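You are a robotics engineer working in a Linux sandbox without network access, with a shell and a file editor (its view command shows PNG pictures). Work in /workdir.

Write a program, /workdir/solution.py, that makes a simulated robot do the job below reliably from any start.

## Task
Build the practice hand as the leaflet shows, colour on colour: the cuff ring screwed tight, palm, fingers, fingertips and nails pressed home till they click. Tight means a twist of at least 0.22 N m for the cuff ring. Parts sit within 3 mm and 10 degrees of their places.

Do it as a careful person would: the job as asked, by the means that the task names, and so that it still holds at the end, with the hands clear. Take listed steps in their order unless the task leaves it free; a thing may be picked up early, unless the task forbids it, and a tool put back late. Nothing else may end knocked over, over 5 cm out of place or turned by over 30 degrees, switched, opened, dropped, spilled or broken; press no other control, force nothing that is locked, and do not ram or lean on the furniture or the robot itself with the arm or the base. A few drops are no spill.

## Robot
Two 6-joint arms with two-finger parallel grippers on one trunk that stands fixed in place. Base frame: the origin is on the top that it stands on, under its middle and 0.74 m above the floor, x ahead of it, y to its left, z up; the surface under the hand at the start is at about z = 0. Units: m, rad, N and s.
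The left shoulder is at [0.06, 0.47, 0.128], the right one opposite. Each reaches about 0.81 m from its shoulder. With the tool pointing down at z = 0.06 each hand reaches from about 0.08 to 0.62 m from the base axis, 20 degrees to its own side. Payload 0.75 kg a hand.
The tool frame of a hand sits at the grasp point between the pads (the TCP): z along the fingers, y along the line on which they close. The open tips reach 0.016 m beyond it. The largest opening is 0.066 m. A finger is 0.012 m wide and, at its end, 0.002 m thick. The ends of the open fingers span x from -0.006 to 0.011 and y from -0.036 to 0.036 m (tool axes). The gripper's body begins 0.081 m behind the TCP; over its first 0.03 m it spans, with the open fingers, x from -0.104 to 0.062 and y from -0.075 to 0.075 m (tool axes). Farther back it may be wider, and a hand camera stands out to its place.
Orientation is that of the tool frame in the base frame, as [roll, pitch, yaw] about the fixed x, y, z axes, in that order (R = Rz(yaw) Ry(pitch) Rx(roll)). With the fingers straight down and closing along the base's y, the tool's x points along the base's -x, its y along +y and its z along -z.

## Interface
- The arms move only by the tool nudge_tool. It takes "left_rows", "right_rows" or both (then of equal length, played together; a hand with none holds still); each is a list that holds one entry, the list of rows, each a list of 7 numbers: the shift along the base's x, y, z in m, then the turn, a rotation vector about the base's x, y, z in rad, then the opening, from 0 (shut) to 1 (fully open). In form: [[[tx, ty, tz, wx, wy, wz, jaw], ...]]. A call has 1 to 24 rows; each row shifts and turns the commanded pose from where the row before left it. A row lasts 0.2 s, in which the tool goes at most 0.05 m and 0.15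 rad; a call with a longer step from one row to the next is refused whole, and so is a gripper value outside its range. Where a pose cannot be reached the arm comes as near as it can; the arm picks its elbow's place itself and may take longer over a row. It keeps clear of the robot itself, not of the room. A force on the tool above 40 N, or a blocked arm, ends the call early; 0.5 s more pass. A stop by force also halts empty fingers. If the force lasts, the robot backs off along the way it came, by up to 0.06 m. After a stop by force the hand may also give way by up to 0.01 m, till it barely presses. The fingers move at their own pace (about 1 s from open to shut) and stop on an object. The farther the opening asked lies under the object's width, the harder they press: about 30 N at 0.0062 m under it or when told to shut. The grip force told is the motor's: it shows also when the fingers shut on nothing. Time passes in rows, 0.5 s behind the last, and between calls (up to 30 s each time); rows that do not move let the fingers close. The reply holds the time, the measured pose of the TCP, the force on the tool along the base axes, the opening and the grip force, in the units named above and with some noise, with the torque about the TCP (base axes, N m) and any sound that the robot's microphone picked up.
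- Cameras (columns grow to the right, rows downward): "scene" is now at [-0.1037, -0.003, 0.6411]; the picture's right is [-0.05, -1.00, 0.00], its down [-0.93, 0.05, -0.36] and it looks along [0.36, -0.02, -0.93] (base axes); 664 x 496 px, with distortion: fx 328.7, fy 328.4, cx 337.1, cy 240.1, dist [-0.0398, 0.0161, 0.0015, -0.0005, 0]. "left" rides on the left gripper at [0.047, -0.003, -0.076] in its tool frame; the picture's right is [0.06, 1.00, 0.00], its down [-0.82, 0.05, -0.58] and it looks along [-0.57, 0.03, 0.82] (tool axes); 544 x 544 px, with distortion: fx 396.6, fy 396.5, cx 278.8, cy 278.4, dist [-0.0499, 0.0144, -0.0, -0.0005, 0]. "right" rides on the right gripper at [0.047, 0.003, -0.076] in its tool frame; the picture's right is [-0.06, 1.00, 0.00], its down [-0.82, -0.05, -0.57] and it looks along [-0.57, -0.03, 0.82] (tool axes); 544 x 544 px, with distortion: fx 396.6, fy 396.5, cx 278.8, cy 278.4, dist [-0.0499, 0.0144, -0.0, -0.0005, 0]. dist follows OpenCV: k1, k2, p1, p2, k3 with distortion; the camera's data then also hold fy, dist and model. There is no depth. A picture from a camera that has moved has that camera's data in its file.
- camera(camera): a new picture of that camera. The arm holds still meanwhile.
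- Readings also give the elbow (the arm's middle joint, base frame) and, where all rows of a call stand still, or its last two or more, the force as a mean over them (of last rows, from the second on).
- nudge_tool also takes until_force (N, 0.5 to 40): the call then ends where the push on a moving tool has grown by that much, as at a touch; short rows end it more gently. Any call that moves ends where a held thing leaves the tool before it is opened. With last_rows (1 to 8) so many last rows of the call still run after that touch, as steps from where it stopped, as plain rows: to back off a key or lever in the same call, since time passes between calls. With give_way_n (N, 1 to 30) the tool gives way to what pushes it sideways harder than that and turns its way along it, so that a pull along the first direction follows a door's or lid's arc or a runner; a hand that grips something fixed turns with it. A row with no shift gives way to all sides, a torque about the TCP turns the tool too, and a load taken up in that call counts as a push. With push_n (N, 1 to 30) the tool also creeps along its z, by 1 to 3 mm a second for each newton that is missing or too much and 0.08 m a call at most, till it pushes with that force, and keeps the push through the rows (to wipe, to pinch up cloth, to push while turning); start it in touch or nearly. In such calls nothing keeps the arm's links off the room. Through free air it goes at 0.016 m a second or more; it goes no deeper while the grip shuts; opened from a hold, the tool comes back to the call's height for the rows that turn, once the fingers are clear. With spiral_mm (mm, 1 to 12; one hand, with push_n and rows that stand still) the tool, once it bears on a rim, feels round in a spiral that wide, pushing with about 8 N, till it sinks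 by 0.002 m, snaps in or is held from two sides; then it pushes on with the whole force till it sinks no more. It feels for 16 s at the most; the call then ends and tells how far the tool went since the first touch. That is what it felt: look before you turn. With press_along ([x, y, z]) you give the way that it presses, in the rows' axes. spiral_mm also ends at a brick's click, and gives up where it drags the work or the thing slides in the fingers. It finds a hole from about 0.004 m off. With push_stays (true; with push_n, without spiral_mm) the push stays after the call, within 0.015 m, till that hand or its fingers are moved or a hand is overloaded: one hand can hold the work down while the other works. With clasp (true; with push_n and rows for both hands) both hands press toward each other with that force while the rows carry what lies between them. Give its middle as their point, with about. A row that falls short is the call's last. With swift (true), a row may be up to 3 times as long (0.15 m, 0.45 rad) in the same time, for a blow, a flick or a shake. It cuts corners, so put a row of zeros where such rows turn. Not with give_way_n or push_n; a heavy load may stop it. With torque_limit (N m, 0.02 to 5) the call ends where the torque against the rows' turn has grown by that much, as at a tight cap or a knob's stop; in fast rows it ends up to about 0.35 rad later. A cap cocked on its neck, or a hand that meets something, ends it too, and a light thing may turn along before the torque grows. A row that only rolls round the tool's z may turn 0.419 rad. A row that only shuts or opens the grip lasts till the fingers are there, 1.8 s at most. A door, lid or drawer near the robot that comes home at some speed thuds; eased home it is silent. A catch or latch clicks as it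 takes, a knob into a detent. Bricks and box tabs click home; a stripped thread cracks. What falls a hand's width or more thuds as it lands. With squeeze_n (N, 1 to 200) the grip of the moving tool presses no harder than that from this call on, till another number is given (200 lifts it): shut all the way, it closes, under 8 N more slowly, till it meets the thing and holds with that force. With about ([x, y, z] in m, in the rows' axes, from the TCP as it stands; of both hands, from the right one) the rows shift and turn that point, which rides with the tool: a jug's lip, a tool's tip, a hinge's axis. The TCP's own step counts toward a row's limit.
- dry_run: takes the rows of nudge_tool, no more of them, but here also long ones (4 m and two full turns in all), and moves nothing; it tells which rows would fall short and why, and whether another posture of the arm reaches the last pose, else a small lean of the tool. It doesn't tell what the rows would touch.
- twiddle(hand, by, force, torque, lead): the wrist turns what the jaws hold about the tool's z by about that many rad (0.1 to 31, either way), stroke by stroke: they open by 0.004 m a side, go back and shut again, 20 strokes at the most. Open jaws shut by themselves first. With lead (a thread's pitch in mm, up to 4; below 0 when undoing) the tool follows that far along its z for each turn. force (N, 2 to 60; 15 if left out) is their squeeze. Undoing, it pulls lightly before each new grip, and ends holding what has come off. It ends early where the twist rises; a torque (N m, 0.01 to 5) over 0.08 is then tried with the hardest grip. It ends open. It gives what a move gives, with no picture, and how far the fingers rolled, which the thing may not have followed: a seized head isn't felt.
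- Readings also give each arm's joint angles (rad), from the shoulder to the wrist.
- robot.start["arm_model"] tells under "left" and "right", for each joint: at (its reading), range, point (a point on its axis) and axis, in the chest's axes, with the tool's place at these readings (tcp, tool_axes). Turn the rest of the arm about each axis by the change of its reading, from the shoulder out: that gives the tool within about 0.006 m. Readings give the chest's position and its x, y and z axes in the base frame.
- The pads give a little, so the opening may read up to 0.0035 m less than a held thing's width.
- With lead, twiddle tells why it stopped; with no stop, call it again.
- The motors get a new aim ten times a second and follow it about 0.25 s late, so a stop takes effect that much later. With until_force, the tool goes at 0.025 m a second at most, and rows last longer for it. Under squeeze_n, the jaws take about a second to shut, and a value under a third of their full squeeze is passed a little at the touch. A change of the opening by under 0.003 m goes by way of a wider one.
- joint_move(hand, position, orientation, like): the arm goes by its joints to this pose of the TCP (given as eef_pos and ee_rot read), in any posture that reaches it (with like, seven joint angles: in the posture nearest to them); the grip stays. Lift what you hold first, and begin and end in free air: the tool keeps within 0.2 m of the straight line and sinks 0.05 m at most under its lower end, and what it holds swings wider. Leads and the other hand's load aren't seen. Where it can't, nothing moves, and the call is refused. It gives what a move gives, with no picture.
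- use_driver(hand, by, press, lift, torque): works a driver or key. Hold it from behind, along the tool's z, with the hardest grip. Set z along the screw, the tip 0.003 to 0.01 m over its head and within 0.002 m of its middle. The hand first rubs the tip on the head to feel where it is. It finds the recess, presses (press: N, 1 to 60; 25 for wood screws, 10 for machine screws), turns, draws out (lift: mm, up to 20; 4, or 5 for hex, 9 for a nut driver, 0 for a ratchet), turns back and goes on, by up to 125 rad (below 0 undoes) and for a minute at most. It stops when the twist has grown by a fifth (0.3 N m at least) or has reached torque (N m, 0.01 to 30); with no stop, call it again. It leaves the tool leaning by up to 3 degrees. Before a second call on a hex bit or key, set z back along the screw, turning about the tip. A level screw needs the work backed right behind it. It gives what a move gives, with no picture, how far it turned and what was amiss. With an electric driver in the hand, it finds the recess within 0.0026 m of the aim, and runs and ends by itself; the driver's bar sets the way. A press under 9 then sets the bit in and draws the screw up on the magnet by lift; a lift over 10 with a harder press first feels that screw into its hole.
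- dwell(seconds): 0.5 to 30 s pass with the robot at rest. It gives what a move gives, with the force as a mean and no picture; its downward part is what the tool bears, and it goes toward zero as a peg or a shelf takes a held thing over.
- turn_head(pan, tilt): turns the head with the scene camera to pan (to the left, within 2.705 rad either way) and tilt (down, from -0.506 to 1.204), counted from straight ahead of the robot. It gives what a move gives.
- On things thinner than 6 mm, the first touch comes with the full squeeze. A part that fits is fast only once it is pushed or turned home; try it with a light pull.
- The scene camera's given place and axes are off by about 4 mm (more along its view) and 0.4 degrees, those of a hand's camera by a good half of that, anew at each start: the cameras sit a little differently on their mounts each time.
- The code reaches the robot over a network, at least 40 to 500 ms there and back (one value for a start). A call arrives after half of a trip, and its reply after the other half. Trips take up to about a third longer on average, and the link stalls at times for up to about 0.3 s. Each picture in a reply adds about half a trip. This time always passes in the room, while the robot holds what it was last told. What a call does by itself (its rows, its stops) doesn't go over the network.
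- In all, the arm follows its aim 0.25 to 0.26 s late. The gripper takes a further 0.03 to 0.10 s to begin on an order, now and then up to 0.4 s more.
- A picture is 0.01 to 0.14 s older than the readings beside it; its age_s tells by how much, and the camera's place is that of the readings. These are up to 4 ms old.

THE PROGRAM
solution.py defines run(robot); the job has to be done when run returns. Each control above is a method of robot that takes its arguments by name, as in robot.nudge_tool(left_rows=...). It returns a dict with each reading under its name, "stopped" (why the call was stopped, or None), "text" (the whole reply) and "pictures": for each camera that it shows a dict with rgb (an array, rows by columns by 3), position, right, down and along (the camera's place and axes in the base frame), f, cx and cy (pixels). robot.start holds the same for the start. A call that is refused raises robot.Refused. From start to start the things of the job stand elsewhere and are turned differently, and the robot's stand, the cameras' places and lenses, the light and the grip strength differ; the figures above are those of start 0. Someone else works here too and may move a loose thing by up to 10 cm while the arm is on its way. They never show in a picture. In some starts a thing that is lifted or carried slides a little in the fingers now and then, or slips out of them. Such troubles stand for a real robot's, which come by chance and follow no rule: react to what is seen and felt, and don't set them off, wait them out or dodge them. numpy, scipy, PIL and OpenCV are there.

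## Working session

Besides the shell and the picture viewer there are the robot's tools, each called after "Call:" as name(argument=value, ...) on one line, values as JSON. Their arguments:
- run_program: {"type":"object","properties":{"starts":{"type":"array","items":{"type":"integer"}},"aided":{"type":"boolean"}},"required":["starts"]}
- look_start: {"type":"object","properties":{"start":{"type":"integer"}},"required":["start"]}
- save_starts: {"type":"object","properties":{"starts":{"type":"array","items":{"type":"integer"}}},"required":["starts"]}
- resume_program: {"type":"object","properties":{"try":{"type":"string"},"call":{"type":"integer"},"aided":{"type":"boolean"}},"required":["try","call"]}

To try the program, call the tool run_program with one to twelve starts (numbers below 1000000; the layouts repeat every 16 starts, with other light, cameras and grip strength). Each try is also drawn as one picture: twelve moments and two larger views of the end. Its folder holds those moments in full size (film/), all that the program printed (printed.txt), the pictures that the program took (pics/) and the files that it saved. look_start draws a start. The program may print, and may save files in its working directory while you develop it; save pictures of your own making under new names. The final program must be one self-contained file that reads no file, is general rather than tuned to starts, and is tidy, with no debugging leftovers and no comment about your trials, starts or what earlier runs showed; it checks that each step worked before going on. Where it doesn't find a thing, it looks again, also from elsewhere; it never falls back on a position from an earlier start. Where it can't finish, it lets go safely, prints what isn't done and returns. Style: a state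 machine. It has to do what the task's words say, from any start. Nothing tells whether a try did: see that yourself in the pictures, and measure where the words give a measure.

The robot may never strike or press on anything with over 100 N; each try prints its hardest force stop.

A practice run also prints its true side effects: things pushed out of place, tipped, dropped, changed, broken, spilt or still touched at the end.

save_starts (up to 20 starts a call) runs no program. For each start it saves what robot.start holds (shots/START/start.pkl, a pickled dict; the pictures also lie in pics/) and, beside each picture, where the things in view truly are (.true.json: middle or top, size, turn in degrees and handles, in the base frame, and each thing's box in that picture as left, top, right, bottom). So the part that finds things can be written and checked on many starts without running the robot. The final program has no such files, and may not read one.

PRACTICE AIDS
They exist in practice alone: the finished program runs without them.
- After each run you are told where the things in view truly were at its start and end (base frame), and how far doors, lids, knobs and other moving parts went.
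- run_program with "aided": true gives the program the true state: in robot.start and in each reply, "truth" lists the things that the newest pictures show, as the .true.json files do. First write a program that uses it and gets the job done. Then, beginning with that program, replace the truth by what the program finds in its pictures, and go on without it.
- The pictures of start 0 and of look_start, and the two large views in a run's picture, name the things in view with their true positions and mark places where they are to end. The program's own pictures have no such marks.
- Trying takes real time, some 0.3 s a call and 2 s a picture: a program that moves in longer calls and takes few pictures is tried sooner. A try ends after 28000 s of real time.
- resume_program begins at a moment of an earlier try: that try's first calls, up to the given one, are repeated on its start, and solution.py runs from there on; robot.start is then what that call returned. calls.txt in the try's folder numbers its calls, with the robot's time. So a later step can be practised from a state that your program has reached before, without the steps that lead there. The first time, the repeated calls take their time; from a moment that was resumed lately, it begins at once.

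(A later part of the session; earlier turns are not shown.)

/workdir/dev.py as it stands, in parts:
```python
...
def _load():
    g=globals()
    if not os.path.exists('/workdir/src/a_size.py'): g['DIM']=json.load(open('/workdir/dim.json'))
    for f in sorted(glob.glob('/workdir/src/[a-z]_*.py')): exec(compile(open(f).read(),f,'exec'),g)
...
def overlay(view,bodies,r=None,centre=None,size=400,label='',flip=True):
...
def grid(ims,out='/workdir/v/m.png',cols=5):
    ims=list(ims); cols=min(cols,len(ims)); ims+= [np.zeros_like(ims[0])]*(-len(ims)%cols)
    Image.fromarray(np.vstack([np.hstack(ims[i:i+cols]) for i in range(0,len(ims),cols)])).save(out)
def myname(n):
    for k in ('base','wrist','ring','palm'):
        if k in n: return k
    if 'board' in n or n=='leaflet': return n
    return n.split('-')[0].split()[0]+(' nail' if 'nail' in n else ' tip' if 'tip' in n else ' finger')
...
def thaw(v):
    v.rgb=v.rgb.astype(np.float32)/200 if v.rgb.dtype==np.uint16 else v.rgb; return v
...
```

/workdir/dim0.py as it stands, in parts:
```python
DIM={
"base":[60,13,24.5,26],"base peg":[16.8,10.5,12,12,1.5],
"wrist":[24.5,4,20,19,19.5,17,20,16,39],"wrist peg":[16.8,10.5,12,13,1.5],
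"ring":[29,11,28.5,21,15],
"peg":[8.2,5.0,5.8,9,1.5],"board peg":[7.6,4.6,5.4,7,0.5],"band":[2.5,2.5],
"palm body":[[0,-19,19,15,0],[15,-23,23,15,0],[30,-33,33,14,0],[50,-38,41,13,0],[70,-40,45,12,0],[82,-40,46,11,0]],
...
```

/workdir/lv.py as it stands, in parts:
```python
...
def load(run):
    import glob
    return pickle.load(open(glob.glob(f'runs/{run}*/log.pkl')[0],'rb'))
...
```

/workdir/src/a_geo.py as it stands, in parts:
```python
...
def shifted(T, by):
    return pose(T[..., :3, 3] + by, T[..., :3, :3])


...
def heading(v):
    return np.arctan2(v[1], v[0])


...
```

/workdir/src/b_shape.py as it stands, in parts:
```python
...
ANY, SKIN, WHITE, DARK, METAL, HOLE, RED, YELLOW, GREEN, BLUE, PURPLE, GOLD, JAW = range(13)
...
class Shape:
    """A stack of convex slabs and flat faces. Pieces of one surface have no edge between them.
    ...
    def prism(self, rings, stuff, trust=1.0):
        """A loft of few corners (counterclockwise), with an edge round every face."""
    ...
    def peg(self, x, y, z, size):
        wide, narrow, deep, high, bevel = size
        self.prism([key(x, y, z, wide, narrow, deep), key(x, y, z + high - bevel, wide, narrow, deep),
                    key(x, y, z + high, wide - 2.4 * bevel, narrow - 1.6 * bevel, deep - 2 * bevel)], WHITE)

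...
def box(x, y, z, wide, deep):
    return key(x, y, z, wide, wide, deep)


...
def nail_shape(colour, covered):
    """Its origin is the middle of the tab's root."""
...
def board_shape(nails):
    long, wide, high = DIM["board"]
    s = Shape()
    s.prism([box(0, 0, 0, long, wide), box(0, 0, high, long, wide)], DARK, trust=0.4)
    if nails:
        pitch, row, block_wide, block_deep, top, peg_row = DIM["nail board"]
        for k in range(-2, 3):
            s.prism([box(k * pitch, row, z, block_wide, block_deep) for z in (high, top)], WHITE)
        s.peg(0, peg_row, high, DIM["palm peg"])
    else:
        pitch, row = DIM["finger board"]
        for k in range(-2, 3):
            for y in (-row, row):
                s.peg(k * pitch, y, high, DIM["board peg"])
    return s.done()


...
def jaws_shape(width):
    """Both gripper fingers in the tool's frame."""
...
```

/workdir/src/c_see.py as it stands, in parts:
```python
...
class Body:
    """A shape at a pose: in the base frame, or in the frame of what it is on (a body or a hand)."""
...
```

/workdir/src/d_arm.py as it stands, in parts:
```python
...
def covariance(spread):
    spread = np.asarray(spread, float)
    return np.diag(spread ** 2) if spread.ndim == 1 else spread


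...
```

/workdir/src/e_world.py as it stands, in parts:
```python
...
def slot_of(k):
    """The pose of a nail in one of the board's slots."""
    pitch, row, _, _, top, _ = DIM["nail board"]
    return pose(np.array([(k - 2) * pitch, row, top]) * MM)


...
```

View /workdir/v/n.png

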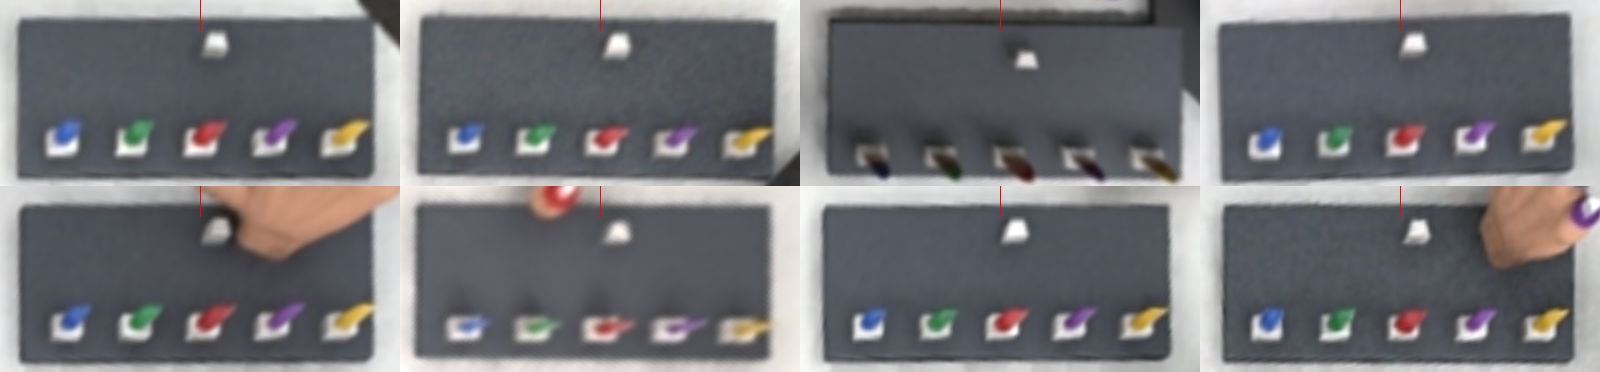

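```bash
cd /workdir; python3 - <<'E'
import re,json
s=open('src/b_shape.py').read()
s=s.replace('''    long, wide, high = DIM["board"]
    s = Shape()
    s.prism([box(0, 0, 0, long, wide), box(0, 0, high, long, wide)], DARK, trust=0.4)
    if nails:
        pitch, row, block_wide, block_deep, top, peg_row = DIM["nail board"]
        for k in range(-2, 3):
            s.prism([box(k * pitch, row, z, block_wide, block_deep) for z in (high, top)], WHITE)
        s.peg(0, peg_row, high, DIM["palm peg"])''','''    long, wide, high = DIM["board"]
    s = Shape()
    s.prism([box(0, 0, 0, long, wide), box(0, 0, high, long, wide)], DARK, trust=0.2)
    if nails:
        pitch, row, block_wide, block_deep, top = DIM["nail board"]
        for k in range(-2, 3):
            s.prism([box(k * pitch, row, z, block_wide, block_deep) for z in (high, top)], WHITE)
        s.peg(*DIM["palm peg"][:2], high, DIM["palm peg"][2:])''')
open('src/b_shape.py','w').write(s)
s=open('src/e_world.py').read()
s=s.replace('pitch, row, _, _, top, _ = DIM["nail board"]','pitch, row, _, _, top = DIM["nail board"]')
open('src/e_world.py','w').write(s)
D=json.load(open('dim.json')); D['nail board']=[48,-35,19.3,13.6,18]; D['palm peg']=[9,32.5,16.8,10.5,12,11,1.5]; D['board']=[249.6,108,10]; json.dump(D,open('dim.json','w'))
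E
cat > t.py <<'E'
from dev import *
D=pickle.load(open(glob.glob('runs/025*/data.pkl')[0],'rb'))
V=[(thaw(D['views'][k]['view']),D['views'][k]['width'],shifted(D['views'][k]['things']['nail board'],np.array(s)*MM)) for k,s in ((1,(1,-2,0)),(2,(4,3.5,0)),(3,(5,4.5,0)),(12,(0,3,0)),(0,(0,0,0)))]
def bodies(T,v,wd):
    b=Body(board_shape(True),T); j=Body(jaws_shape(wd),np.eye(4),v.carrier); j.mute=True
    return [b,j]+[Body(nail_shape(c,('tab',)),slot_of(k),b) for k,c in enumerate(('blue','green','red','purple','yellow'))]
def score(reaches=(3,2,2),store=False):
    tot=[]
    for i,(v,wd,T) in enumerate(V):
        B=bodies(T,v,wd); fit(v,B,[v.carrier,B[0]],covariance([1e-6]*6+[.004]*3+[.02]*3),reaches); tot.append([B[0].match,np.mean([b.match for b in B[2:]])])
        if store: V[i]=(v,wd,B[0].T)
    return np.array(tot)
print(score((9,6,4,3,2),True).T)
best=score()[:,0].mean()
for st in (.8,.5,.3):
  for key,i in [('palm peg',k) for k in range(7)]+[('board',0),('board',1)]+[('nail board',k) for k in (1,2,3)]:
    for d in (st,-st):
        while True:
            DIM[key][i]+=d; s=score()[:,0].mean()
            if s>best+.002: best=s; score(store=True)
            else: DIM[key][i]-=d; break
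  print(best,DIM['palm peg'],DIM['board'],DIM['nail board'])
print(score().T)
grid([overlay(v,bodies(T,v,wd),size=544) for v,wd,T in V],'v/n.png',cols=3)
E
python3 t.py
```

```text
[[0.5  0.55 0.57 0.6  0.89]
 [0.57 0.59 0.31 0.68 0.  ]]
0.6509800175381196 [7.3999999999999995, 32.5, 17.6, 10.5, 12.0, 10.2, 2.3] [249.6, 107.2, 10] [48, -35.0, 19.3, 13.6, 18]
0.6709180811248115 [7.899999999999999, 32.5, 17.1, 10.5, 11.0, 10.2, 2.3] [249.6, 107.2, 10] [48, -35.0, 19.3, 13.6, 18]
0.6732069126985329 [7.8999999999999995, 32.5, 17.400000000000002, 10.5, 11.0, 10.2, 2.3] [249.6, 107.2, 10] [48, -35.0, 19.3, 13.6, 18]
[[0.54 0.63 0.62 0.66 0.92]
 [0.59 0.59 0.33 0.66 0.  ]]
```

View /workdir/v/n.png

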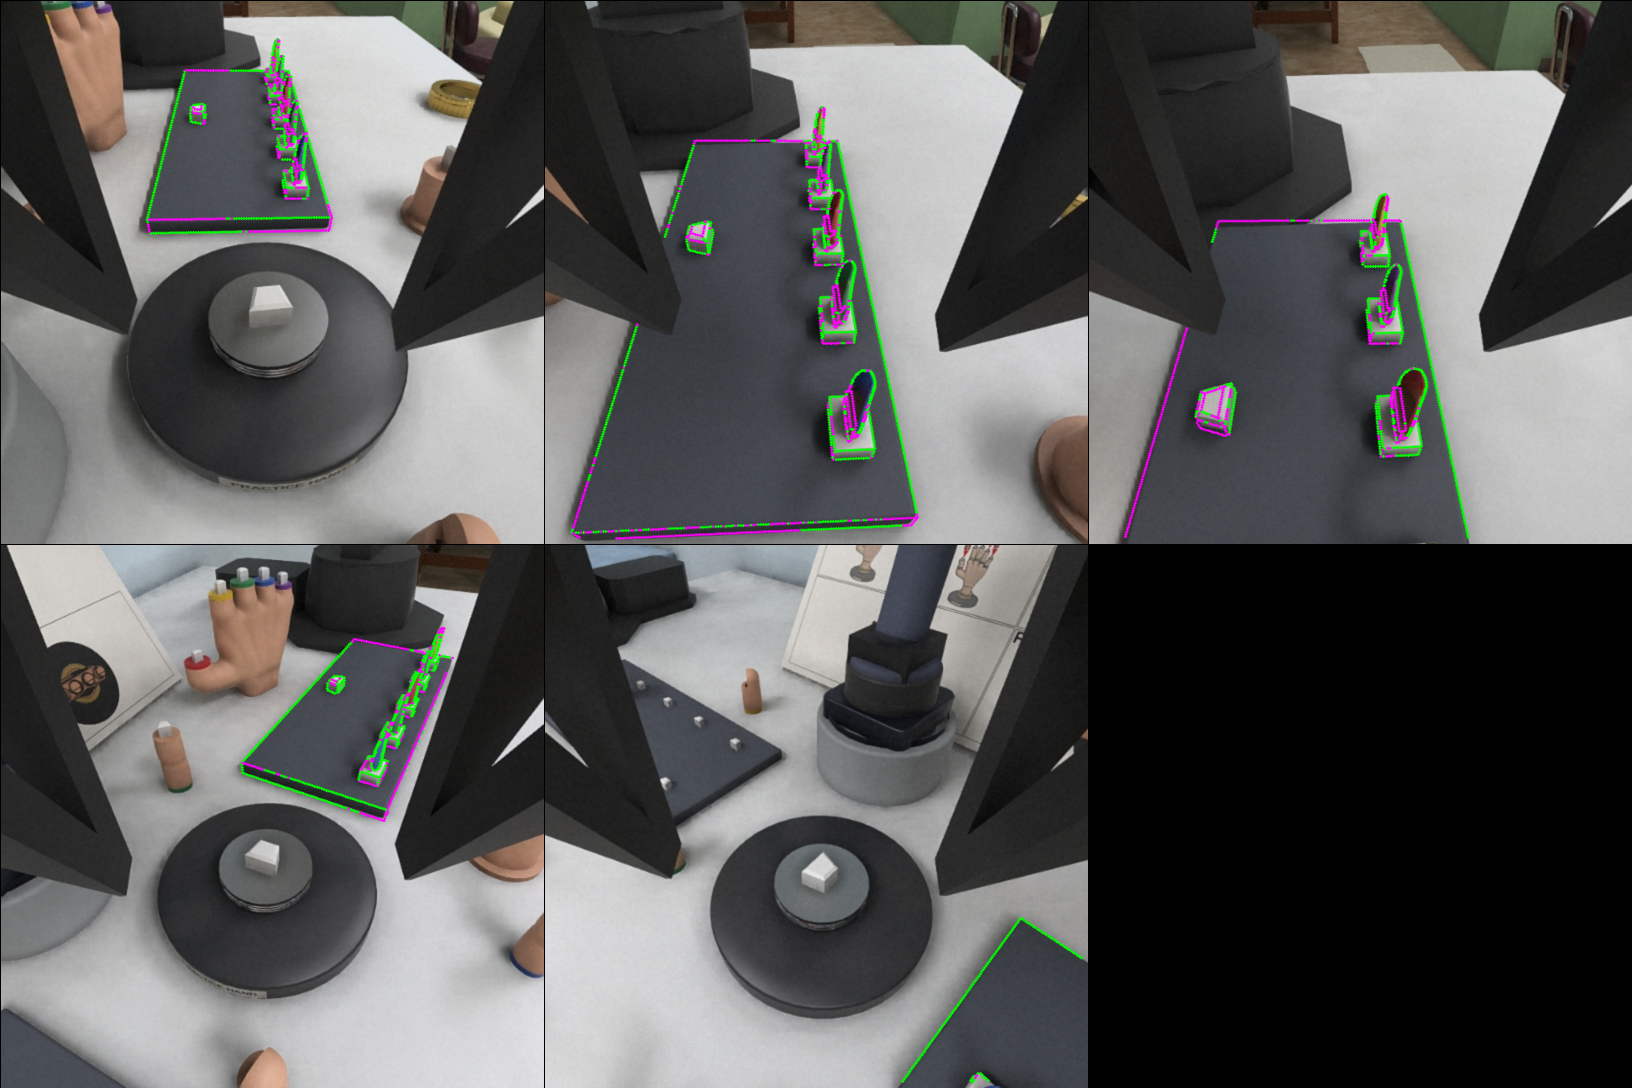

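```bash
cd /workdir; cat > t2.py <<'E'
from dev import *
D=pickle.load(open(glob.glob('runs/025*/data.pkl')[0],'rb'))
for k,t in D['truth'].items():
    if 'board' in k or 'nail' in k or k=='base': print(k,{a:b for a,b in t.items() if a not in('name','box')})
for k in (0,1,2,3,12): print(D['views'][k]['side'],D['views'][k]['things']['nail board'][:3,3],heading(D['views'][k]['things']['nail board'][:3,0])/DEG)
print(D['offsets'])
E
python3 t2.py
```

```text
base {'centre': [0.128, 0.052, 0.019], 'size': [0.12, 0.12, 0.038], 'yaw': 1.0, 'tilt': 0, 'foot_top_z': [0.0, 0.038]}
red nail {'centre': [0.165, 0.259, 0.03], 'size': [0.017, 0.007, 0.036], 'yaw': 87.0, 'tilt': 0, 'foot_top_z': [0.012, 0.048]}
yellow nail {'centre': [0.169, 0.355, 0.03], 'size': [0.014, 0.006, 0.036], 'yaw': 87.0, 'tilt': 0, 'foot_top_z': [0.012, 0.048]}
green nail {'centre': [0.162, 0.211, 0.03], 'size': [0.015, 0.006, 0.036], 'yaw': 87.0, 'tilt': 0, 'foot_top_z': [0.012, 0.048]}
blue nail {'centre': [0.16, 0.164, 0.03], 'size': [0.014, 0.006, 0.036], 'yaw': 87.0, 'tilt': 0, 'foot_top_z': [0.012, 0.048]}
left [ 0.12  0.26 -0.  ] 88.61185729034784
left [ 0.12  0.26 -0.  ] 88.30402110562648
left [ 0.12  0.26 -0.  ] 88.30402110562648
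left [ 0.12  0.26 -0.  ] 88.30402110562648
right [0.12 0.26 0.  ] 86.70033814064558
[array([-0.01,  0.  , -0.  ,  0.  , -0.01,  0.01]), array([-0.01,  0.01,  0.  ,  0.02,  0.01,  0.01])]
```

```bash
cd /workdir; python3 - <<'E'
import json
s=open('src/b_shape.py').read()
s=s.replace('''    long, wide, high = DIM["board"]
    s = Shape()
    s.prism([box(0, 0, 0, long, wide), box(0, 0, high, long, wide)], DARK, trust=0.2)''','''    long, wide, high = DIM["board"]
    s = Shape()
    s.prism([box(0, 0, z, long, wide - 2.7 * nails) for z in (0, high)], DARK, trust=0.25)''')
open('src/b_shape.py','w').write(s)
D=json.load(open('dim.json')); D['palm peg']=[8,32.5,16.8,10.5,11.5,10.5,1.8]; D['board']=[249.6,109.2,10]; json.dump(D,open('dim.json','w'))
E
cat > t2.py <<'E'
from dev import *
for s in range(16):
    L={}
    for k in (s,s+16):
        for f in glob.glob(f'/workdir/shots/{k}/pics/*.true.json'):
            d=json.load(open(f)); L.update({myname(x['name']):x for x in (d if isinstance(d,list) else d['things'])})
    print(s,[n for n in PARTS+['base','leaflet'] if n not in L],[(n,t['tilt'],t['yaw']) for n,t in L.items() if t['tilt']>10 and n!='leaflet'], L['base']['centre'],L['base']['yaw'])
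E
python3 t2.py; ls runs/025*; cat runs/025*/log.txt | head -40
```

```text
0 ['purple finger', 'purple tip', 'purple nail', 'leaflet'] [] [0.161, -0.006, 0.019] 76.0
1 ['purple finger', 'purple tip', 'purple nail', 'leaflet'] [] [0.25, 0.002, 0.019] -44.0
2 ['purple finger', 'purple tip', 'purple nail', 'leaflet'] [] [0.128, 0.052, 0.019] 1.0
3 ['purple finger', 'purple tip', 'purple nail', 'leaflet'] [('green finger', 91, 83.0)] [0.272, 0.008, 0.019] -141.0
4 ['purple finger', 'purple tip', 'purple nail', 'leaflet'] [('blue tip', 90, -80.0)] [0.225, -0.026, 0.019] 4.0
5 ['purple finger', 'purple tip', 'purple nail', 'leaflet'] [] [0.136, 0.022, 0.019] 178.0
6 ['purple finger', 'purple tip', 'purple nail', 'leaflet'] [] [0.197, 0.04, 0.019] -90.0
7 ['purple finger', 'purple tip', 'purple nail', 'leaflet'] [] [0.17, 0.015, 0.019] -103.0
8 ['purple nail', 'leaflet'] [] [0.211, 0.017, 0.019] 8.0
9 ['purple finger', 'purple tip', 'purple nail', 'leaflet'] [] [0.195, -0.003, 0.019] 180.0
10 ['purple finger', 'purple tip', 'purple nail', 'leaflet'] [('palm', 95, -108.0)] [0.298, 0.005, 0.019] 52.0
11 ['purple finger', 'purple tip', 'purple nail', 'leaflet'] [('palm', 95, -137.0)] [0.21, -0.086, 0.019] -89.0
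12 ['purple finger', 'purple tip', 'purple nail', 'leaflet'] [('palm', 93, 72.0)] [0.092, -0.229, 0.019] 93.0
13 ['purple finger', 'purple tip', 'purple nail', 'leaflet'] [] [0.224, 0.016, 0.019] 167.0
14 ['purple finger', 'purple tip', 'purple nail', 'leaflet'] [('yellow tip', 90, 90.0)] [0.229, -0.015, 0.019] -87.0
15 ['purple finger', 'purple tip', 'purple nail', 'leaflet'] [] [0.203, -0.024, 0.019] 91.0
calls.txt
data.pkl
film
film.png
log.txt
pics
printed.txt
solution.py
leaflet [-0.13  0.33  0.  ] 0.4727782905101776
9 base left True [('base', 0.92), ('nail board', 0.44), ('finger board', 0.88)] [-8.9  -5.57 -0.56 -0.49 -0.27 -1.1 ] [-1.19  0.13  1.74 -0.17  1.23  1.31] t 17
12 base left True [('leaflet', 0.0), ('base', 0.69), ('nail board', 0.0)] [ 3.68  1.11  1.17  0.07 -0.16 -0.26] [-1.45  0.53  1.28  0.04  1.52 -2.87] t 25
14 nail board left False [('leaflet', 0.0), ('base', 0.0), ('nail board', 0.38)] [0. 0. 0. 0. 0. 0.] [-1.33  0.06  1.98  0.06  1.27 -2.78] t 27
16 nail board left False [('nail board', 0.44)] [0. 0. 0. 0. 0. 0.] [-1.24 -0.23  2.3   0.08  1.24 -2.69] t 29
20 blob left True [('leaflet', 0.0), ('nail board', 0.55)] [ 0.2  -0.41 -0.4  -0.1   0.07 -0.27] [-1.39 -0.45  2.54 -0.16  1.15  2.15] t 40
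22 blob left True [('leaflet', 0.0), ('nail board', 0.54)] [ 0.72  0.79 -0.33  0.03 -0.09 -0.04] [-1.54 -0.21  2.34 -0.18  1.1   2.01] t 42
24 blob left True [('base', 0.66), ('nail board', 0.0), ('finger board', 0.34)] [-1.03 -3.93  0.58 -0.26  0.14  0.17] [-1.57 -0.    2.11 -0.11  0.9   0.55] t 47
26 blob left True [('leaflet', 0.0)] [0. 0. 0. 0. 0. 0.] [-1.82  0.02  2.09 -0.17  0.95  1.02] t 50
29 blob left True [('base', 0.84), ('nail board', 0.0)] [-0.71  0.52 -0.28 -0.13  0.08 -0.12] [-1.15  0.02  2.09  0.1   0.9  -0.54] t 56
31 blob left True [('base', 0.33), ('finger board', 0.0)] [-0.05  0.35 -1.03  0.18  0.07  0.04] [-1.1   0.21  1.82  0.02  0.96 -0.1 ] t 58
33 blob left True [('nail board', 0.0)] [0. 0. 0. 0. 0. 0.] [-0.83  0.01  2.1   0.18  1.11 -1.99] t 64
36 blob left True [('base', 0.88), ('nail board', 0.0)] [-0.24  0.35 -0.23  0.19 -0.16 -0.17] [-0.32 -0.01  2.11 -0.2   1.03  1.49] t 71
39 base right True [('leaflet', 0.0), ('base', 0.85), ('nail board', 0.53), ('finger board', 0.38)] [-4.46  0.03 -2.11 -0.88  1.54 -1.93] [ 1.3   0.34  1.43  0.13  1.25 -0.83] t 80
   [41 nudge_tool] right hand out of reach, approached as far as the arm can: row 3 (row 3: the arm would meet the robot's body; short by 0.005 m and 0.017 rad)
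42 base right True [('base', 0.73), ('nail board', 0.0), ('finger board', 0.0)] [ 1.95 -0.83 -0.6  -0.35  0.09 -0.11] [ 1.69  0.65  1.12 -0.4   1.42  1.75] t 87
44 blob right True [('base', 0.98), ('finger board', 0.69)] [ 2.76 -0.73  1.15  0.43  0.04  0.23] [ 1.42  0.52  1.33 -0.13  1.42  2.48] t 90
46 blob right True [('finger board', 0.0)] [0. 0. 0. 0. 0. 0.] [ 1.25  0.52  1.31 -0.21  1.3   1.63] t 93
48 blob right True [('finger board', 0.64)] [-0.14  0.42  1.1   0.15  0.06  0.02] [ 1.18  0.37  1.55 -0.11  1.36  2.59] t 96
50 blob right True [('finger board', 0.0)] [0. 0. 0. 0. 0. 0.] [ 1.03  0.26  1.73 -0.19  1.23  2.12] t 99
52 blob right True [('finger board', 0.0)] [-0.16  0.13 -0.09  0.05  0.03  0.  ] [ 1.07  0.01  2.07 -0.18  1.14  2.17] t 101
54 blob right True [('finger board', 0.0)] [0. 0. 0. 0. 0. 0.] [ 1.14 -0.3   2.4  -0.23  1.02  1.57] t 104
56 blob right True [('base', 0.82), ('finger board', 0.67)] [ 0.   -1.92 -0.74  0.03 -0.01 -0.07] [ 1.43 -0.53  2.59 -0.02  0.88  0.01] t 108
58 blob right True [('leaflet', 0.0), ('base', 0.78), ('nail board', 0.51), ('finger board', 0.52)] [-0.59 -1.21 -0.64 -0.14 -0.03 -0.02] [ 1.73 -0.17  2.3  -0.01  0.82 -0.04] t 111
60 blob right True [('leaflet', 0.0)] [0. 0. 0. 0. 0. 0.] [ 1.86  0.12  1.93  0.09  0.93 -0.67] t 114
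[array([-0.48,  0.1 , -0.22,  0.24, -0.52,  0.72]), array([-0.63,  0.33,  0.02,  1.22,  0.44,  0.79])]
```

```bash
cd /workdir; ls runs; grep -l "ring" runs/*/solution.py; cat runs/017*/solution.py; grep -v "^   \[" runs/017*/printed.txt | cut -c1-220 | head -70
```

```text
002_start8
003_start8
004_start8
005_start8
006_start8
007_start8
008_start8
009_start0
009_start8
010_start8
011_start8
012_start8
013_start8
014_start8
015_start8
016_start8
017_start8
018_start8
019_start8
020_start8
021_start8
022_start1
023_start1
025_start2
runs/004_start8/solution.py
runs/009_start0/solution.py
runs/009_start8/solution.py
runs/013_start8/solution.py
runs/014_start8/solution.py
runs/015_start8/solution.py
runs/016_start8/solution.py
runs/019_start8/solution.py
import sys; sys.path.insert(0,'/workdir')
from xp import *
def run(robot):
    r=Tap(robot); w=World(r); L,R=w.arms; rng=np.random.default_rng(1); log=[]
    for a in w.arms:
        a.aim=a.q.copy()
        t0=r.clock
        rep=a.call('joint_move',hand=a.side,position=a.reply[a.side+'_eef_pos'],orientation=a.reply[a.side+'_ee_rot']); print('jm',r.clock-t0,(a.aim-a.q)/DEG)
    d=robot.dry_run(left_rows=[[[0,0,.02,0,0,0,1],[0.6,0,0,0,0,0,1]]]); print(d)
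    def both(targets,rest=0,n=None):
        rows={}
        n=n or int(max(max(np.ceil(norm(gap(links(a.shoulder,t)[0],links(a.shoulder,a.aim)[0])[:3])/.03),np.ceil(np.abs(t-a.aim).sum()/.13)) for a,t in zip(w.arms,targets)))
        for a,t in zip(w.arms,targets):
            P=[links(a.shoulder,q)[0] for q in np.linspace(a.aim,t,n+1)]
            rows[a.side+'_rows']=[[list(np.r_[gap(B,A),1]) for A,B in zip(P,P[1:])]+[[0,0,0,0,0,0,1]]*rest]; a.aim=t.copy()
        rep=r.nudge_tool(**rows)
        for a in w.arms: a.take(rep)
        log.append((rep['clock'],rest,[(a.aim.copy(),a.q.copy(),a.force,np.array(rep[a.side+'_torque'])) for a in w.arms],rep['stopped']))
    for block in range(5):
        c=[joints_for(a.shoulder,pose([rng.uniform(.2,.3),s*rng.uniform(.15,.3),rng.uniform(.2,.26)],lean(-s*.9+rng.uniform(-.5,.5),rng.uniform(0,.6)))) for a,s in zip(w.arms,(1,-1))]
        mid=[(a.aim+x)/2 for a,x in zip(w.arms,c)]; both(mid); both(c)
        for k in range(9):
            big=[x+rng.uniform(-1,1,6)*3*DEG for x in c]; both(big,rest=2*(k%2))
            if k%3==0: both([a.aim for a in w.arms],rest=3,n=1)
            for j in range(3):
                both([a.aim+rng.uniform(-1,1,6)*SLACK*(2.5 if j==0 else 1)+rng.uniform(-1,1,6)*.1*DEG for a in w.arms],rest=2*(k%2))
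    pickle.dump((log,[a.shoulder for a in w.arms]),open('log.pkl','wb'))
jm 0.8 [-0.06 -0.12 -0.12 -0.03  0.03 -0.06]
jm 0.8 [ 0.01 -0.25  0.03 -0.01 -0.01 -0.05]
{'stopped': None, 'text': 'left hand would fall short: row 2 (row 2: joint 5 at its end (1 is at the shoulder); short by 0.375 m and 0.0 rad; no clear posture reaches the last pose from here)', 'left hand would fall shor
```

```bash
cd /workdir; for r in 013 014 015 016; do echo "== $r"; cat runs/$r*/solution.py | cut -c1-330; done; ls runs/016*; cut -c1-200 runs/016*/log.txt 2>/dev/null | head -60;  cut -c1-200 runs/016*/printed.txt | head -70
```

```text
== 013
import sys; sys.path.insert(0,'/workdir')
from xp import *
def spiral(w,a,name,F=10,mm=4,n=2,**kw):
    a.send([np.r_[np.zeros(6),a.jaw]]*n,push_n=F,spiral_mm=mm,press_along=[0,0,-1],**kw); a.slack[:]=0; rep(w,a,name,'spiral t=%.1f'%w.robot.clock)
def run(robot):
  quiet()
  try:
    w=load(robot,'011','wristover'); L,R=w.arms; print(robot.start['clock'])
    spiral(w,L,'wrist'); w.belief.loosen(w['wrist'],[.001]*3+[.03]*3); look(w,L,['base','wrist'],'sp',200); rep(w,L,'wrist','looked')
    L.call('dwell',seconds=.5); rep(w,L,'wrist','dwell')
    L.grip(.85); w.put('wrist',seat_of('wrist')[1],SEATED*5,w['base']); L.held=None
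    L.go(shifted(L.T,[0,0,.05])); look(w,L,['wrist','base'],'after',200); rep(w,L,'wrist','after')
    travel(L,pose([.25,.35,.25],lean(-.5,0)))
    # ring
    t=w['ring']; w.belief.loosen(t,[.002,.002,0,0,0,0]); az=heading(t.place[:3,3]-R.shoulder)-heading(t.place[:3,0])
    G=grasp([0,0,.0075],az,0,.0105); G=pose([0,0,G[2,3]],G[:3,:3])
    pick(w,R,'ring',G,1.0)
    def over(h):
        T=hover(w,R,'ring',h); c=seat(w,'ring')[:3,3]; d=heading(c-R.shoulder)-heading(-T[:3,0])
        return pose(c)@pose(turn=rot_z(d))@pose(-c)@T
    travel(R,over(.08),.16); look(w,R,['base','ring','wrist'],'over',250); rep(w,R,'ring','over')
    R.go(over(.060)); look(w,R,['base','ring','wrist'],'over',250); rep(w,R,'ring','over')
    for h in (.052,.046,.03,.018,.014):
        R.go(over(h)); rep(w,R,'ring','h%g'%h)
    look(w,R,['base','ring','wrist'],'at',250); rep(w,R,'ring','at')
    save(w,'ringover')
    R.send([np.r_[np.zeros(6),0]]*8,push_n=4,press_along=[0,0,-1]); rep(w,R,'ring','push')
    look(w,R,['base','ring'],'on',250); rep(w,R,'ring','on')
    save(w,'ringon')
    for k in range(3):
        R.call('twiddle',hand='right',by=8,force=20,torque=.3,lead=2.0); R.jaw=R.width/OPENING; print(R.reply['text'][:600]); rep(w,R,'ring','twiddled'); R.picture(); print(w.robot.truth['ring'],w.robot.truth['base'])
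  finally: sheet()
== 014
import sys; sys.path.insert(0,'/workdir')
from xp import *
def run(robot):
  quiet()
  try:
    w=load(robot,'013','ringon'); L,R=w.arms; t=w['ring']; G=inv(t.T)
    def st(tag): print(w.robot.n,tag,'q6 %.1f'%(R.q[5]/DEG),'Tz',R.reply['right_torque'],'F',R.force,'off',off(w,'ring')[:3])
    def again():
        R.grip(1); w.put('ring',pose([0,0,.022]),[.0005,.0005,.002,.01,.01,.01],w['base']); 
        def at(h,q6):
            T=pose(w['ring'].place[:3,3]+[0,0,G[2,3]+h],lean(heading(w['base'].place[:3,3]-R.shoulder)-q6,0)); return T
        R.go(shifted(R.T,[0,0,.02])); R.follow([R.joints_at(at(.02,-2.9))]); look(w,R,['ring','base'],'again',250); tr(w,'ring','base')
        R.go(at(.008,-2.9)); R.go(at(0,-2.9)); settle(R,at(0,-2.9),[0,0,.01],.001,2); R.grip(0); w.move_to(t,R,SEATED); st('gripped')
    roll(R,2.9-R.q[5],torque_limit=.2); st('first')
    again()
    for k in range(11):
        ok=roll(R,.52,torque_limit=.15); st('turn')
        if not ok: break
    R.picture(); tr(w,'ring','base')
    if ok:
        again()
        for k in range(11):
            ok=roll(R,.52,torque_limit=.15); st('turn')
            if not ok: break
        R.picture(); tr(w,'ring','base')
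    save(w,'ringsnug')
    for k in range(14):
        roll(R,.03); st('creep')
        if abs(R.reply['right_torque'][2])>.48: break
    R.picture(); tr(w,'ring','base')
    R.grip(1); w.put('ring',pose([0,0,.020]),[.0005,.0005,.002,.01,.01,.01],w['base']); R.go(shifted(R.T,[0,0,.06])); look(w,R,['ring','base'],'done',250); tr(w,'ring','base'); print(t.T[:3,3])
    save(w,'ring')
    # palm
    t=w['palm']; w.belief.loosen(t,[.002,.002,0,0,0,.02]); G=grasp([-3*MM,0,.078],0,0,.010)
    print(R.joints_at(t.place@G),R.joints_at(seat(w,'palm')@G))
    pick(w,R,'palm',G,.8,.2,.03)
    travel(R,hover(w,R,'palm',.05),.21); look(w,R,['base','palm'],'over',270); rep(w,R,'palm','over')
    R.go(hover(w,R,'palm',.025)); look(w,R,['base','palm'],'over',270); rep(w,R,'palm','over')
    for h in (.020,.016):
        R.go(hover(w,R,'palm',h)); rep(w,R,'palm','h%g'%h)
    save(w,'palmover')
    spiral(w,R,'palm',12)
    w.belief.loosen(t,[.001]*3+[.03]*3); look(w,R,['base','palm'],'sp',270); rep(w,R,'palm','looked'); tr(w,'palm')
    save(w,'palmin')
    for k in range(7):
        push(R,t.place[:3,3],[0,0,-4]); rep(w,R,'palm','push')
        if 'click' in R.reply['text'] or R.force[2]>34: break
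    w.belief.loosen(t,[.001]*3+[.03]*3); look(w,R,['base','palm'],'pressed',270); rep(w,R,'palm','looked'); tr(w,'palm')
  finally: sheet()
== 015
import sys; sys.path.insert(0,'/workdir')
from xp import *
def run(robot):
  quiet()
  try:
    w=load(robot,'013','ringon'); L,R=w.arms; t=w['ring']; G=inv(t.T)
    def st(tag): print(w.robot.n,tag,'q6 %.1f'%(R.q[5]/DEG),'Tz',R.reply['right_torque'],'F',R.force,'off',off(w,'ring')[:3])
    def turn(by,pace,**kw):
        c=t.place[:3,3]; n=int(np.ceil(abs(by)/.14/pace)); path=[]
        for k in range(1,n+1):
            a=by*k/n; M=pose(c+[0,0,-.002*a/2/np.pi],rot_z(-a))@pose(-c); path.append(R.joints_at(M@R.T))
        path=np.unwrap(np.array([R.q]+path),axis=0)[1:]
        return R.follow(list(path),**kw)
    def again():
        R.grip(1); w.put('ring',pose([0,0,.022]),[.0005,.0005,.002,.01,.01,.01],w['base']); w.belief.loosen(w['base'],[.002,.002,0,0,0,.05])
        def at(h,q6):
            Rr=lean(heading(w['base'].place[:3,3]-R.shoulder)-q6,0)
            return pose(w['ring'].place[:3,3]+[0,0,G[2,3]+h],Rr)
        R.go(shifted(R.T,[0,0,.03])); R.follow([R.joints_at(at(.03,-2.85))]); look(w,R,['ring','base','wrist'],'again',250); tr(w,'ring','base'); print(w['base'].T[:3,3],heading(w['base'].T[:3,0])/DEG,t.T[:3,3]*1e3)
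        R.go(at(.008,-2.85)); R.go(at(0,-2.85)); settle(R,at(0,-2.85),[0,0,.01],.001,2); R.grip(0); w.move_to(t,R,SEATED); st('gripped')
    turn(2.85-R.q[5],1,torque_limit=.2); st('first')
    for s in range(3):
        again()
        for k in range(3):
            ok=turn(1.9,.55,torque_limit=.15); st('turn')
            if not ok: break
        if not ok: break
    for k in range(14):
        q=R.q.copy(); q[5]+=.015; R.follow([q]); st('creep')
        if R.reply['right_torque'][2]>.46: break
    R.grip(1); w.put('ring',pose([0,0,.020]),[.0005,.0005,.002,.01,.01,.01],w['base']); w.belief.loosen(w['base'],[.002,.002,0,0,0,.05])
    R.go(shifted(R.T,[0,0,.06])); look(w,R,['ring','base','wrist'],'done',250); tr(w,'ring','base'); print(w['base'].T[:3,3],heading(w['base'].T[:3,0])/DEG,t.T[:3,3]*1e3)
    save(w,'ring')
    # palm
    t=w['palm']; w.belief.loosen(t,[.002,.002,0,0,0,.02]); G=grasp([-3*MM,0,.078],0,0,.010)
    pick(w,R,'palm',G,.8,.2,.03)
    travel(R,hover(w,R,'palm',.05),.21); look(w,R,['base','palm'],'over',270); rep(w,R,'palm','over')
    R.go(hover(w,R,'palm',.025)); look(w,R,['base','palm'],'over',270); rep(w,R,'palm','over')
    for h in (.020,.016):
        R.go(hover(w,R,'palm',h)); rep(w,R,'palm','h%g'%h)
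    save(w,'palmover')
    spiral(w,R,'palm',12)
    w.belief.loosen(t,[.001]*3+[.03]*3); look(w,R,['base','palm'],'sp',270); rep(w,R,'palm','looked'); tr(w,'palm')
    save(w,'palmin')
    for k in range(7):
        if 'click' in R.reply['text'] or R.force[2]>34: break
        push(R,t.place[:3,3],[0,0,-4]); rep(w,R,'palm','push')
    w.belief.loosen(t,[.001]*3+[.03]*3); look(w,R,['base','palm'],'pressed',270); rep(w,R,'palm','looked'); tr(w,'palm')
    R.grip(.8); w.put('palm',seat_of('palm')[1],SEATED*[1,1,10,2,2,2],w['wrist']); R.held=None
    R.go(shifted(R.T,[0,0,.06])); look(w,R,['base','palm'],'free',270); rep(w,R,'palm','looked'); tr(w,'palm')
    save(w,'palm')
  finally: sheet()
== 016
import sys; sys.path.insert(0,'/workdir')
from xp import *
def run(robot):
  quiet()
  try:
    w=load(robot,'013','ringon'); L,R=w.arms; t=w['ring']; G=inv(t.T)
    def st(tag,pic=False):
        s=''
        if pic:
            R.picture(); T=w.robot.truth; s='ring %s %s base %s %s rel %s'%(T['ring']['foot_top_z'][0],T['ring']['yaw'],T['base']['centre'][:2],T['base']['yaw'],(T['ring']['yaw']-T['base']['yaw'])%360)
        print(w.robot.n,tag,'q6 %.1f'%(R.q[5]/DEG),'Tz',R.reply['right_torque'],'F',R.force,'off',off(w,'ring')[:3],s)
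    def turn(by,pace=1,**kw):
        return R.follow([R.q+[0,0,0,0,0,by]],pace=pace,**kw)
    def again():
        R.grip(1); w.put('ring',pose([0,0,.022]),[.0005,.0005,.002,.01,.01,.01],w['base']); w.belief.loosen(w['base'],[.002,.002,0,0,0,.05])
        def at(h,q6):
            Rr=lean(heading(w['base'].place[:3,3]-R.shoulder)-q6,0)
            return pose(w['ring'].place[:3,3]+[0,0,G[2,3]+h]+Rr@[R.flange[0,3],0,0],Rr)
        R.go(shifted(R.T,[0,0,.03])); R.follow([R.joints_at(at(.03,-2.85))]); look(w,R,['ring','base','wrist'],'again',250); tr(w,'ring','base'); print(w['base'].T[:3,3],heading(w['base'].T[:3,0])/DEG,t.T[:3,3]*1e3)
        R.go(at(.008,-2.85)); R.go(at(0,-2.85)); settle(R,at(0,-2.85),[0,0,.01],.001,2); R.grip(0); w.move_to(t,R,SEATED); st('gripped')
    turn(2.85-R.q[5],1,torque_limit=.2); st('first')
    again()
    for k in range(6):
        ok=turn(.95,torque_limit=.15); st('turn',k%2)
    again()
    for k in range(4):
        ok=turn(.95,torque_limit=.15); st('turn',k%2)
    save(w,'ringnear')
    for k in range(30):
        turn(.08 if k<4 else .04); st('creep',1)
        if R.reply['right_torque'][2]>.7: break
  finally: sheet()
calls.txt
cp_ringnear.pkl
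film
film.png
log.txt
o_081.png
o_100.png
pics
printed.txt
sheet.png
solution.py
76 first q6 162.9 Tz [0.09, -0.25, 0.09] F [-3.6 -6.6  1.8] off [-0.43 -1.4   3.05] 
 look 81 again True | ring m0.66 n250 d[ 0.8 -0.6  0.8 -0.2  0.1 -0.4] | base m0.84 n244 d[ 0.6 -0.7 -0.1 -0.2  0.1 -0.3] | wrist m0.63 n281 d[ 0.7 -0.7 -0.1 -0.1  0.1 -0.3]
   TRUE ring ([0.197, -0.03, 0.03], 46.0, 0, [0.022, 0.037])
   TRUE base ([0.197, -0.03, 0.019], 76.0, 0, [0.0, 0.038])
[ 0.2  -0.03 -0.  ] 77.24897892121675 [ 0.1 -0.1 22.9]
 settle 2 [-0.01  1.89  1.39] [ 0.37 -0.26  0.03]
86 gripped q6 -163.7 Tz [-0.13, 0.06, -0.06] F [ 1.6  1.5 -2. ] off [ 0.1 -0.1  3.9] 
87 turn q6 -107.7 Tz [0.31, 0.16, 0.11] F [-3.2 -7.7 -3.6] off [-2.4   2.41  5.44] 
89 turn q6 -51.6 Tz [0.25, 0.23, 0.11] F [-2.9 -7.5 -3.9] off [-3.36  3.04  5.4 ] ring 0.022 -63.0 base [0.194, -0.033] 72.0 rel 225.0
90 turn q6 3.9 Tz [0.21, 0.46, 0.08] F [-3.3 -9.2 -6.2] off [-4.76  5.17  7.81] 
92 turn q6 59.4 Tz [0.47, 0.35, 0.03] F [-1.7 -8.3 -4.8] off [-1.53  4.84  9.79] ring 0.024 -172.0 base [0.193, -0.031] 72.0 rel 116.0
93 turn q6 114.9 Tz [0.39, 0.1, 0.08] F [-2.6 -9.7 -8. ] off [-3.29  2.43  5.22] 
95 turn q6 169.9 Tz [-0.02, 0.8, 0.08] F [ -4.2 -10.2  -2.9] off [-2.37  4.58  8.98] ring 0.022 79.0 base [0.192, -0.03] 75.0 rel 4.0
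 look 100 again True | ring m0.66 n241 d[-3.9  0.2 -0.9  0.   0.  -0.8] | base m0.85 n241 d[-4.1  0.2 -0.  -0.1  0.1 -0.8] | wrist m0.69 n282 d[-4.1  0.3 -0.  -0.1  0.1 -0.7]
   TRUE ring ([0.193, -0.03, 0.028], 79.0, 0, [0.02, 0.035])
   TRUE base ([0.193, -0.03, 0.019], 75.0, 0, [0.0, 0.038])
[ 0.19 -0.03 -0.  ] 76.5005549535375 [ 0.02 -0.2  21.17]
 settle 0 [0.61 0.4  0.07] [-0.04 -0.46 -0.14]
103 gripped q6 -164.3 Tz [-0.03, 0.16, 0.05] F [-0.5 -0.7  7. ] off [ 0.02 -0.2   2.17] 
104 turn q6 -110.3 Tz [0.54, -0.06, 0.08] F [-1.8 -3.6  0.5] off [-0.17 -0.06  1.45] 
106 turn q6 -56.2 Tz [0.49, -0.36, 0.07] F [-2.2 -2.1  0.5] off [-0.42  0.02  1.07] ring 0.02 -28.0 base [0.193, -0.03] 75.0 rel 257.0
107 turn q6 -1.8 Tz [0.28, 0.03, 0.12] F [-0.3 -0.6 -0.7] off [-0.58  0.27  0.46] 
109 turn q6 53.1 Tz [0.7, 0.16, 0.06] F [-1.1 -0.7  0.6] off [-0.41  0.54  0.34] ring 0.019 -138.0 base [0.193, -0.03] 75.0 rel 147.0
CHECKPOINT ringnear call 109 pics 7
111 creep q6 57.3 Tz [0.71, 0.02, 0.13] F [-0.6 -1.1  0.1] off [-0.42  0.57  0.22] ring 0.019 -142.0 base [0.193, -0.03] 75.0 rel 143.0
113 creep q6 61.9 Tz [0.35, 0.21, 0.08] F [1.5 3.5 2. ] off [-0.43  0.57  0.13] ring 0.019 -147.0 base [0.193, -0.03] 75.0 rel 138.0
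115 creep q6 66.7 Tz [0.42, 0.18, 0.14] F [1.2 3.4 1.5] off [-0.38  0.57  0.13] ring 0.019 -151.0 base [0.193, -0.03] 75.0 rel 134.0
117 creep q6 71.2 Tz [0.53, 0.15, 0.19] F [-0.9 -0.5  0.1] off [-0.42  0.54  0.03] ring 0.019 -156.0 base [0.193, -0.03] 75.0 rel 129.0
119 creep q6 73.2 Tz [0.35, 0.11, 0.26] F [0.4 3.4 1.7] off [-0.4   0.54  0.03] ring 0.019 -158.0 base [0.193, -0.03] 75.0 rel 127.0
121 creep q6 75.2 Tz [0.59, -0.07, 0.39] F [-0.9 -1.9  0.4] off [-0.39  0.55  0.02] ring 0.019 -160.0 base [0.193, -0.03] 75.0 rel 125.0
123 creep q6 77.3 Tz [0.5, -0.06, 0.43] F [-0.1 -2.  -0.3] off [-0.34  0.54 -0.07] ring 0.019 -162.0 base [0.193, -0.03] 75.0 rel 123.0
125 creep q6 80.2 Tz [0.11, 0.04, 0.42] F [1.1 4.5 2.2] off [-0.46  0.24  0.03] ring 0.019 -163.0 base [0.193, -0.03] 75.0 rel 122.0
127 creep q6 82.4 Tz [0.28, -0.07, 0.33] F [ 0.   0.  -0.2] off [-0.45  0.67 -0.07] ring 0.019 -163.0 base [0.193, -0.03] 75.0 rel 122.0
129 creep q6 84.5 Tz [0.37, -0.1, 0.33] F [-0.5 -2.  -0.7] off [-0.35  0.81 -0.18] ring 0.019 -163.0 base [0.193, -0.03] 74.0 rel 123.0
131 creep q6 86.8 Tz [0.36, -0.06, 0.46] F [ 0.8 -1.2 -0.2] off [-0.39  0.65 -0.17] ring 0.019 -163.0 base [0.193, -0.031] 74.0 rel 123.0
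133 creep q6 88.7 Tz [0.55, -0.16, 0.56] F [-1.7 -2.2 -0.1] off [-0.73  0.69 -0.29] ring 0.019 -164.0 base [0.193, -0.031] 74.0 rel 122.0
135 creep q6 91.3 Tz [0.36, -0.11, 0.59] F [0.7 0.9 1. ] off [-1.21  0.47 -0.18] ring 0.019 -165.0 base [0.193, -0.031] 74.0 rel 121.0
137 creep q6 93.4 Tz [0.29, -0.11, 0.7] F [-0.4 -0.9  1.5] off [-1.33  0.54 -0.29] ring 0.019 -167.0 base [0.192, -0.031] 73.0 rel 120.0
139 creep q6 95.6 Tz [0.4, -0.17, 0.69] F [-1.  -1.8  2.8] off [-1.27  1.28 -0.49] ring 0.019 -168.0 base [0.192, -0.031] 72.0 rel 120.0
141 creep q6 97.5 Tz [0.17, -0.05, 0.75] F [0.8 2.  2.2] off [-1.33  1.55 -0.49] ring 0.019 -169.0 base [0.192, -0.031] 71.0 rel 120.0
```

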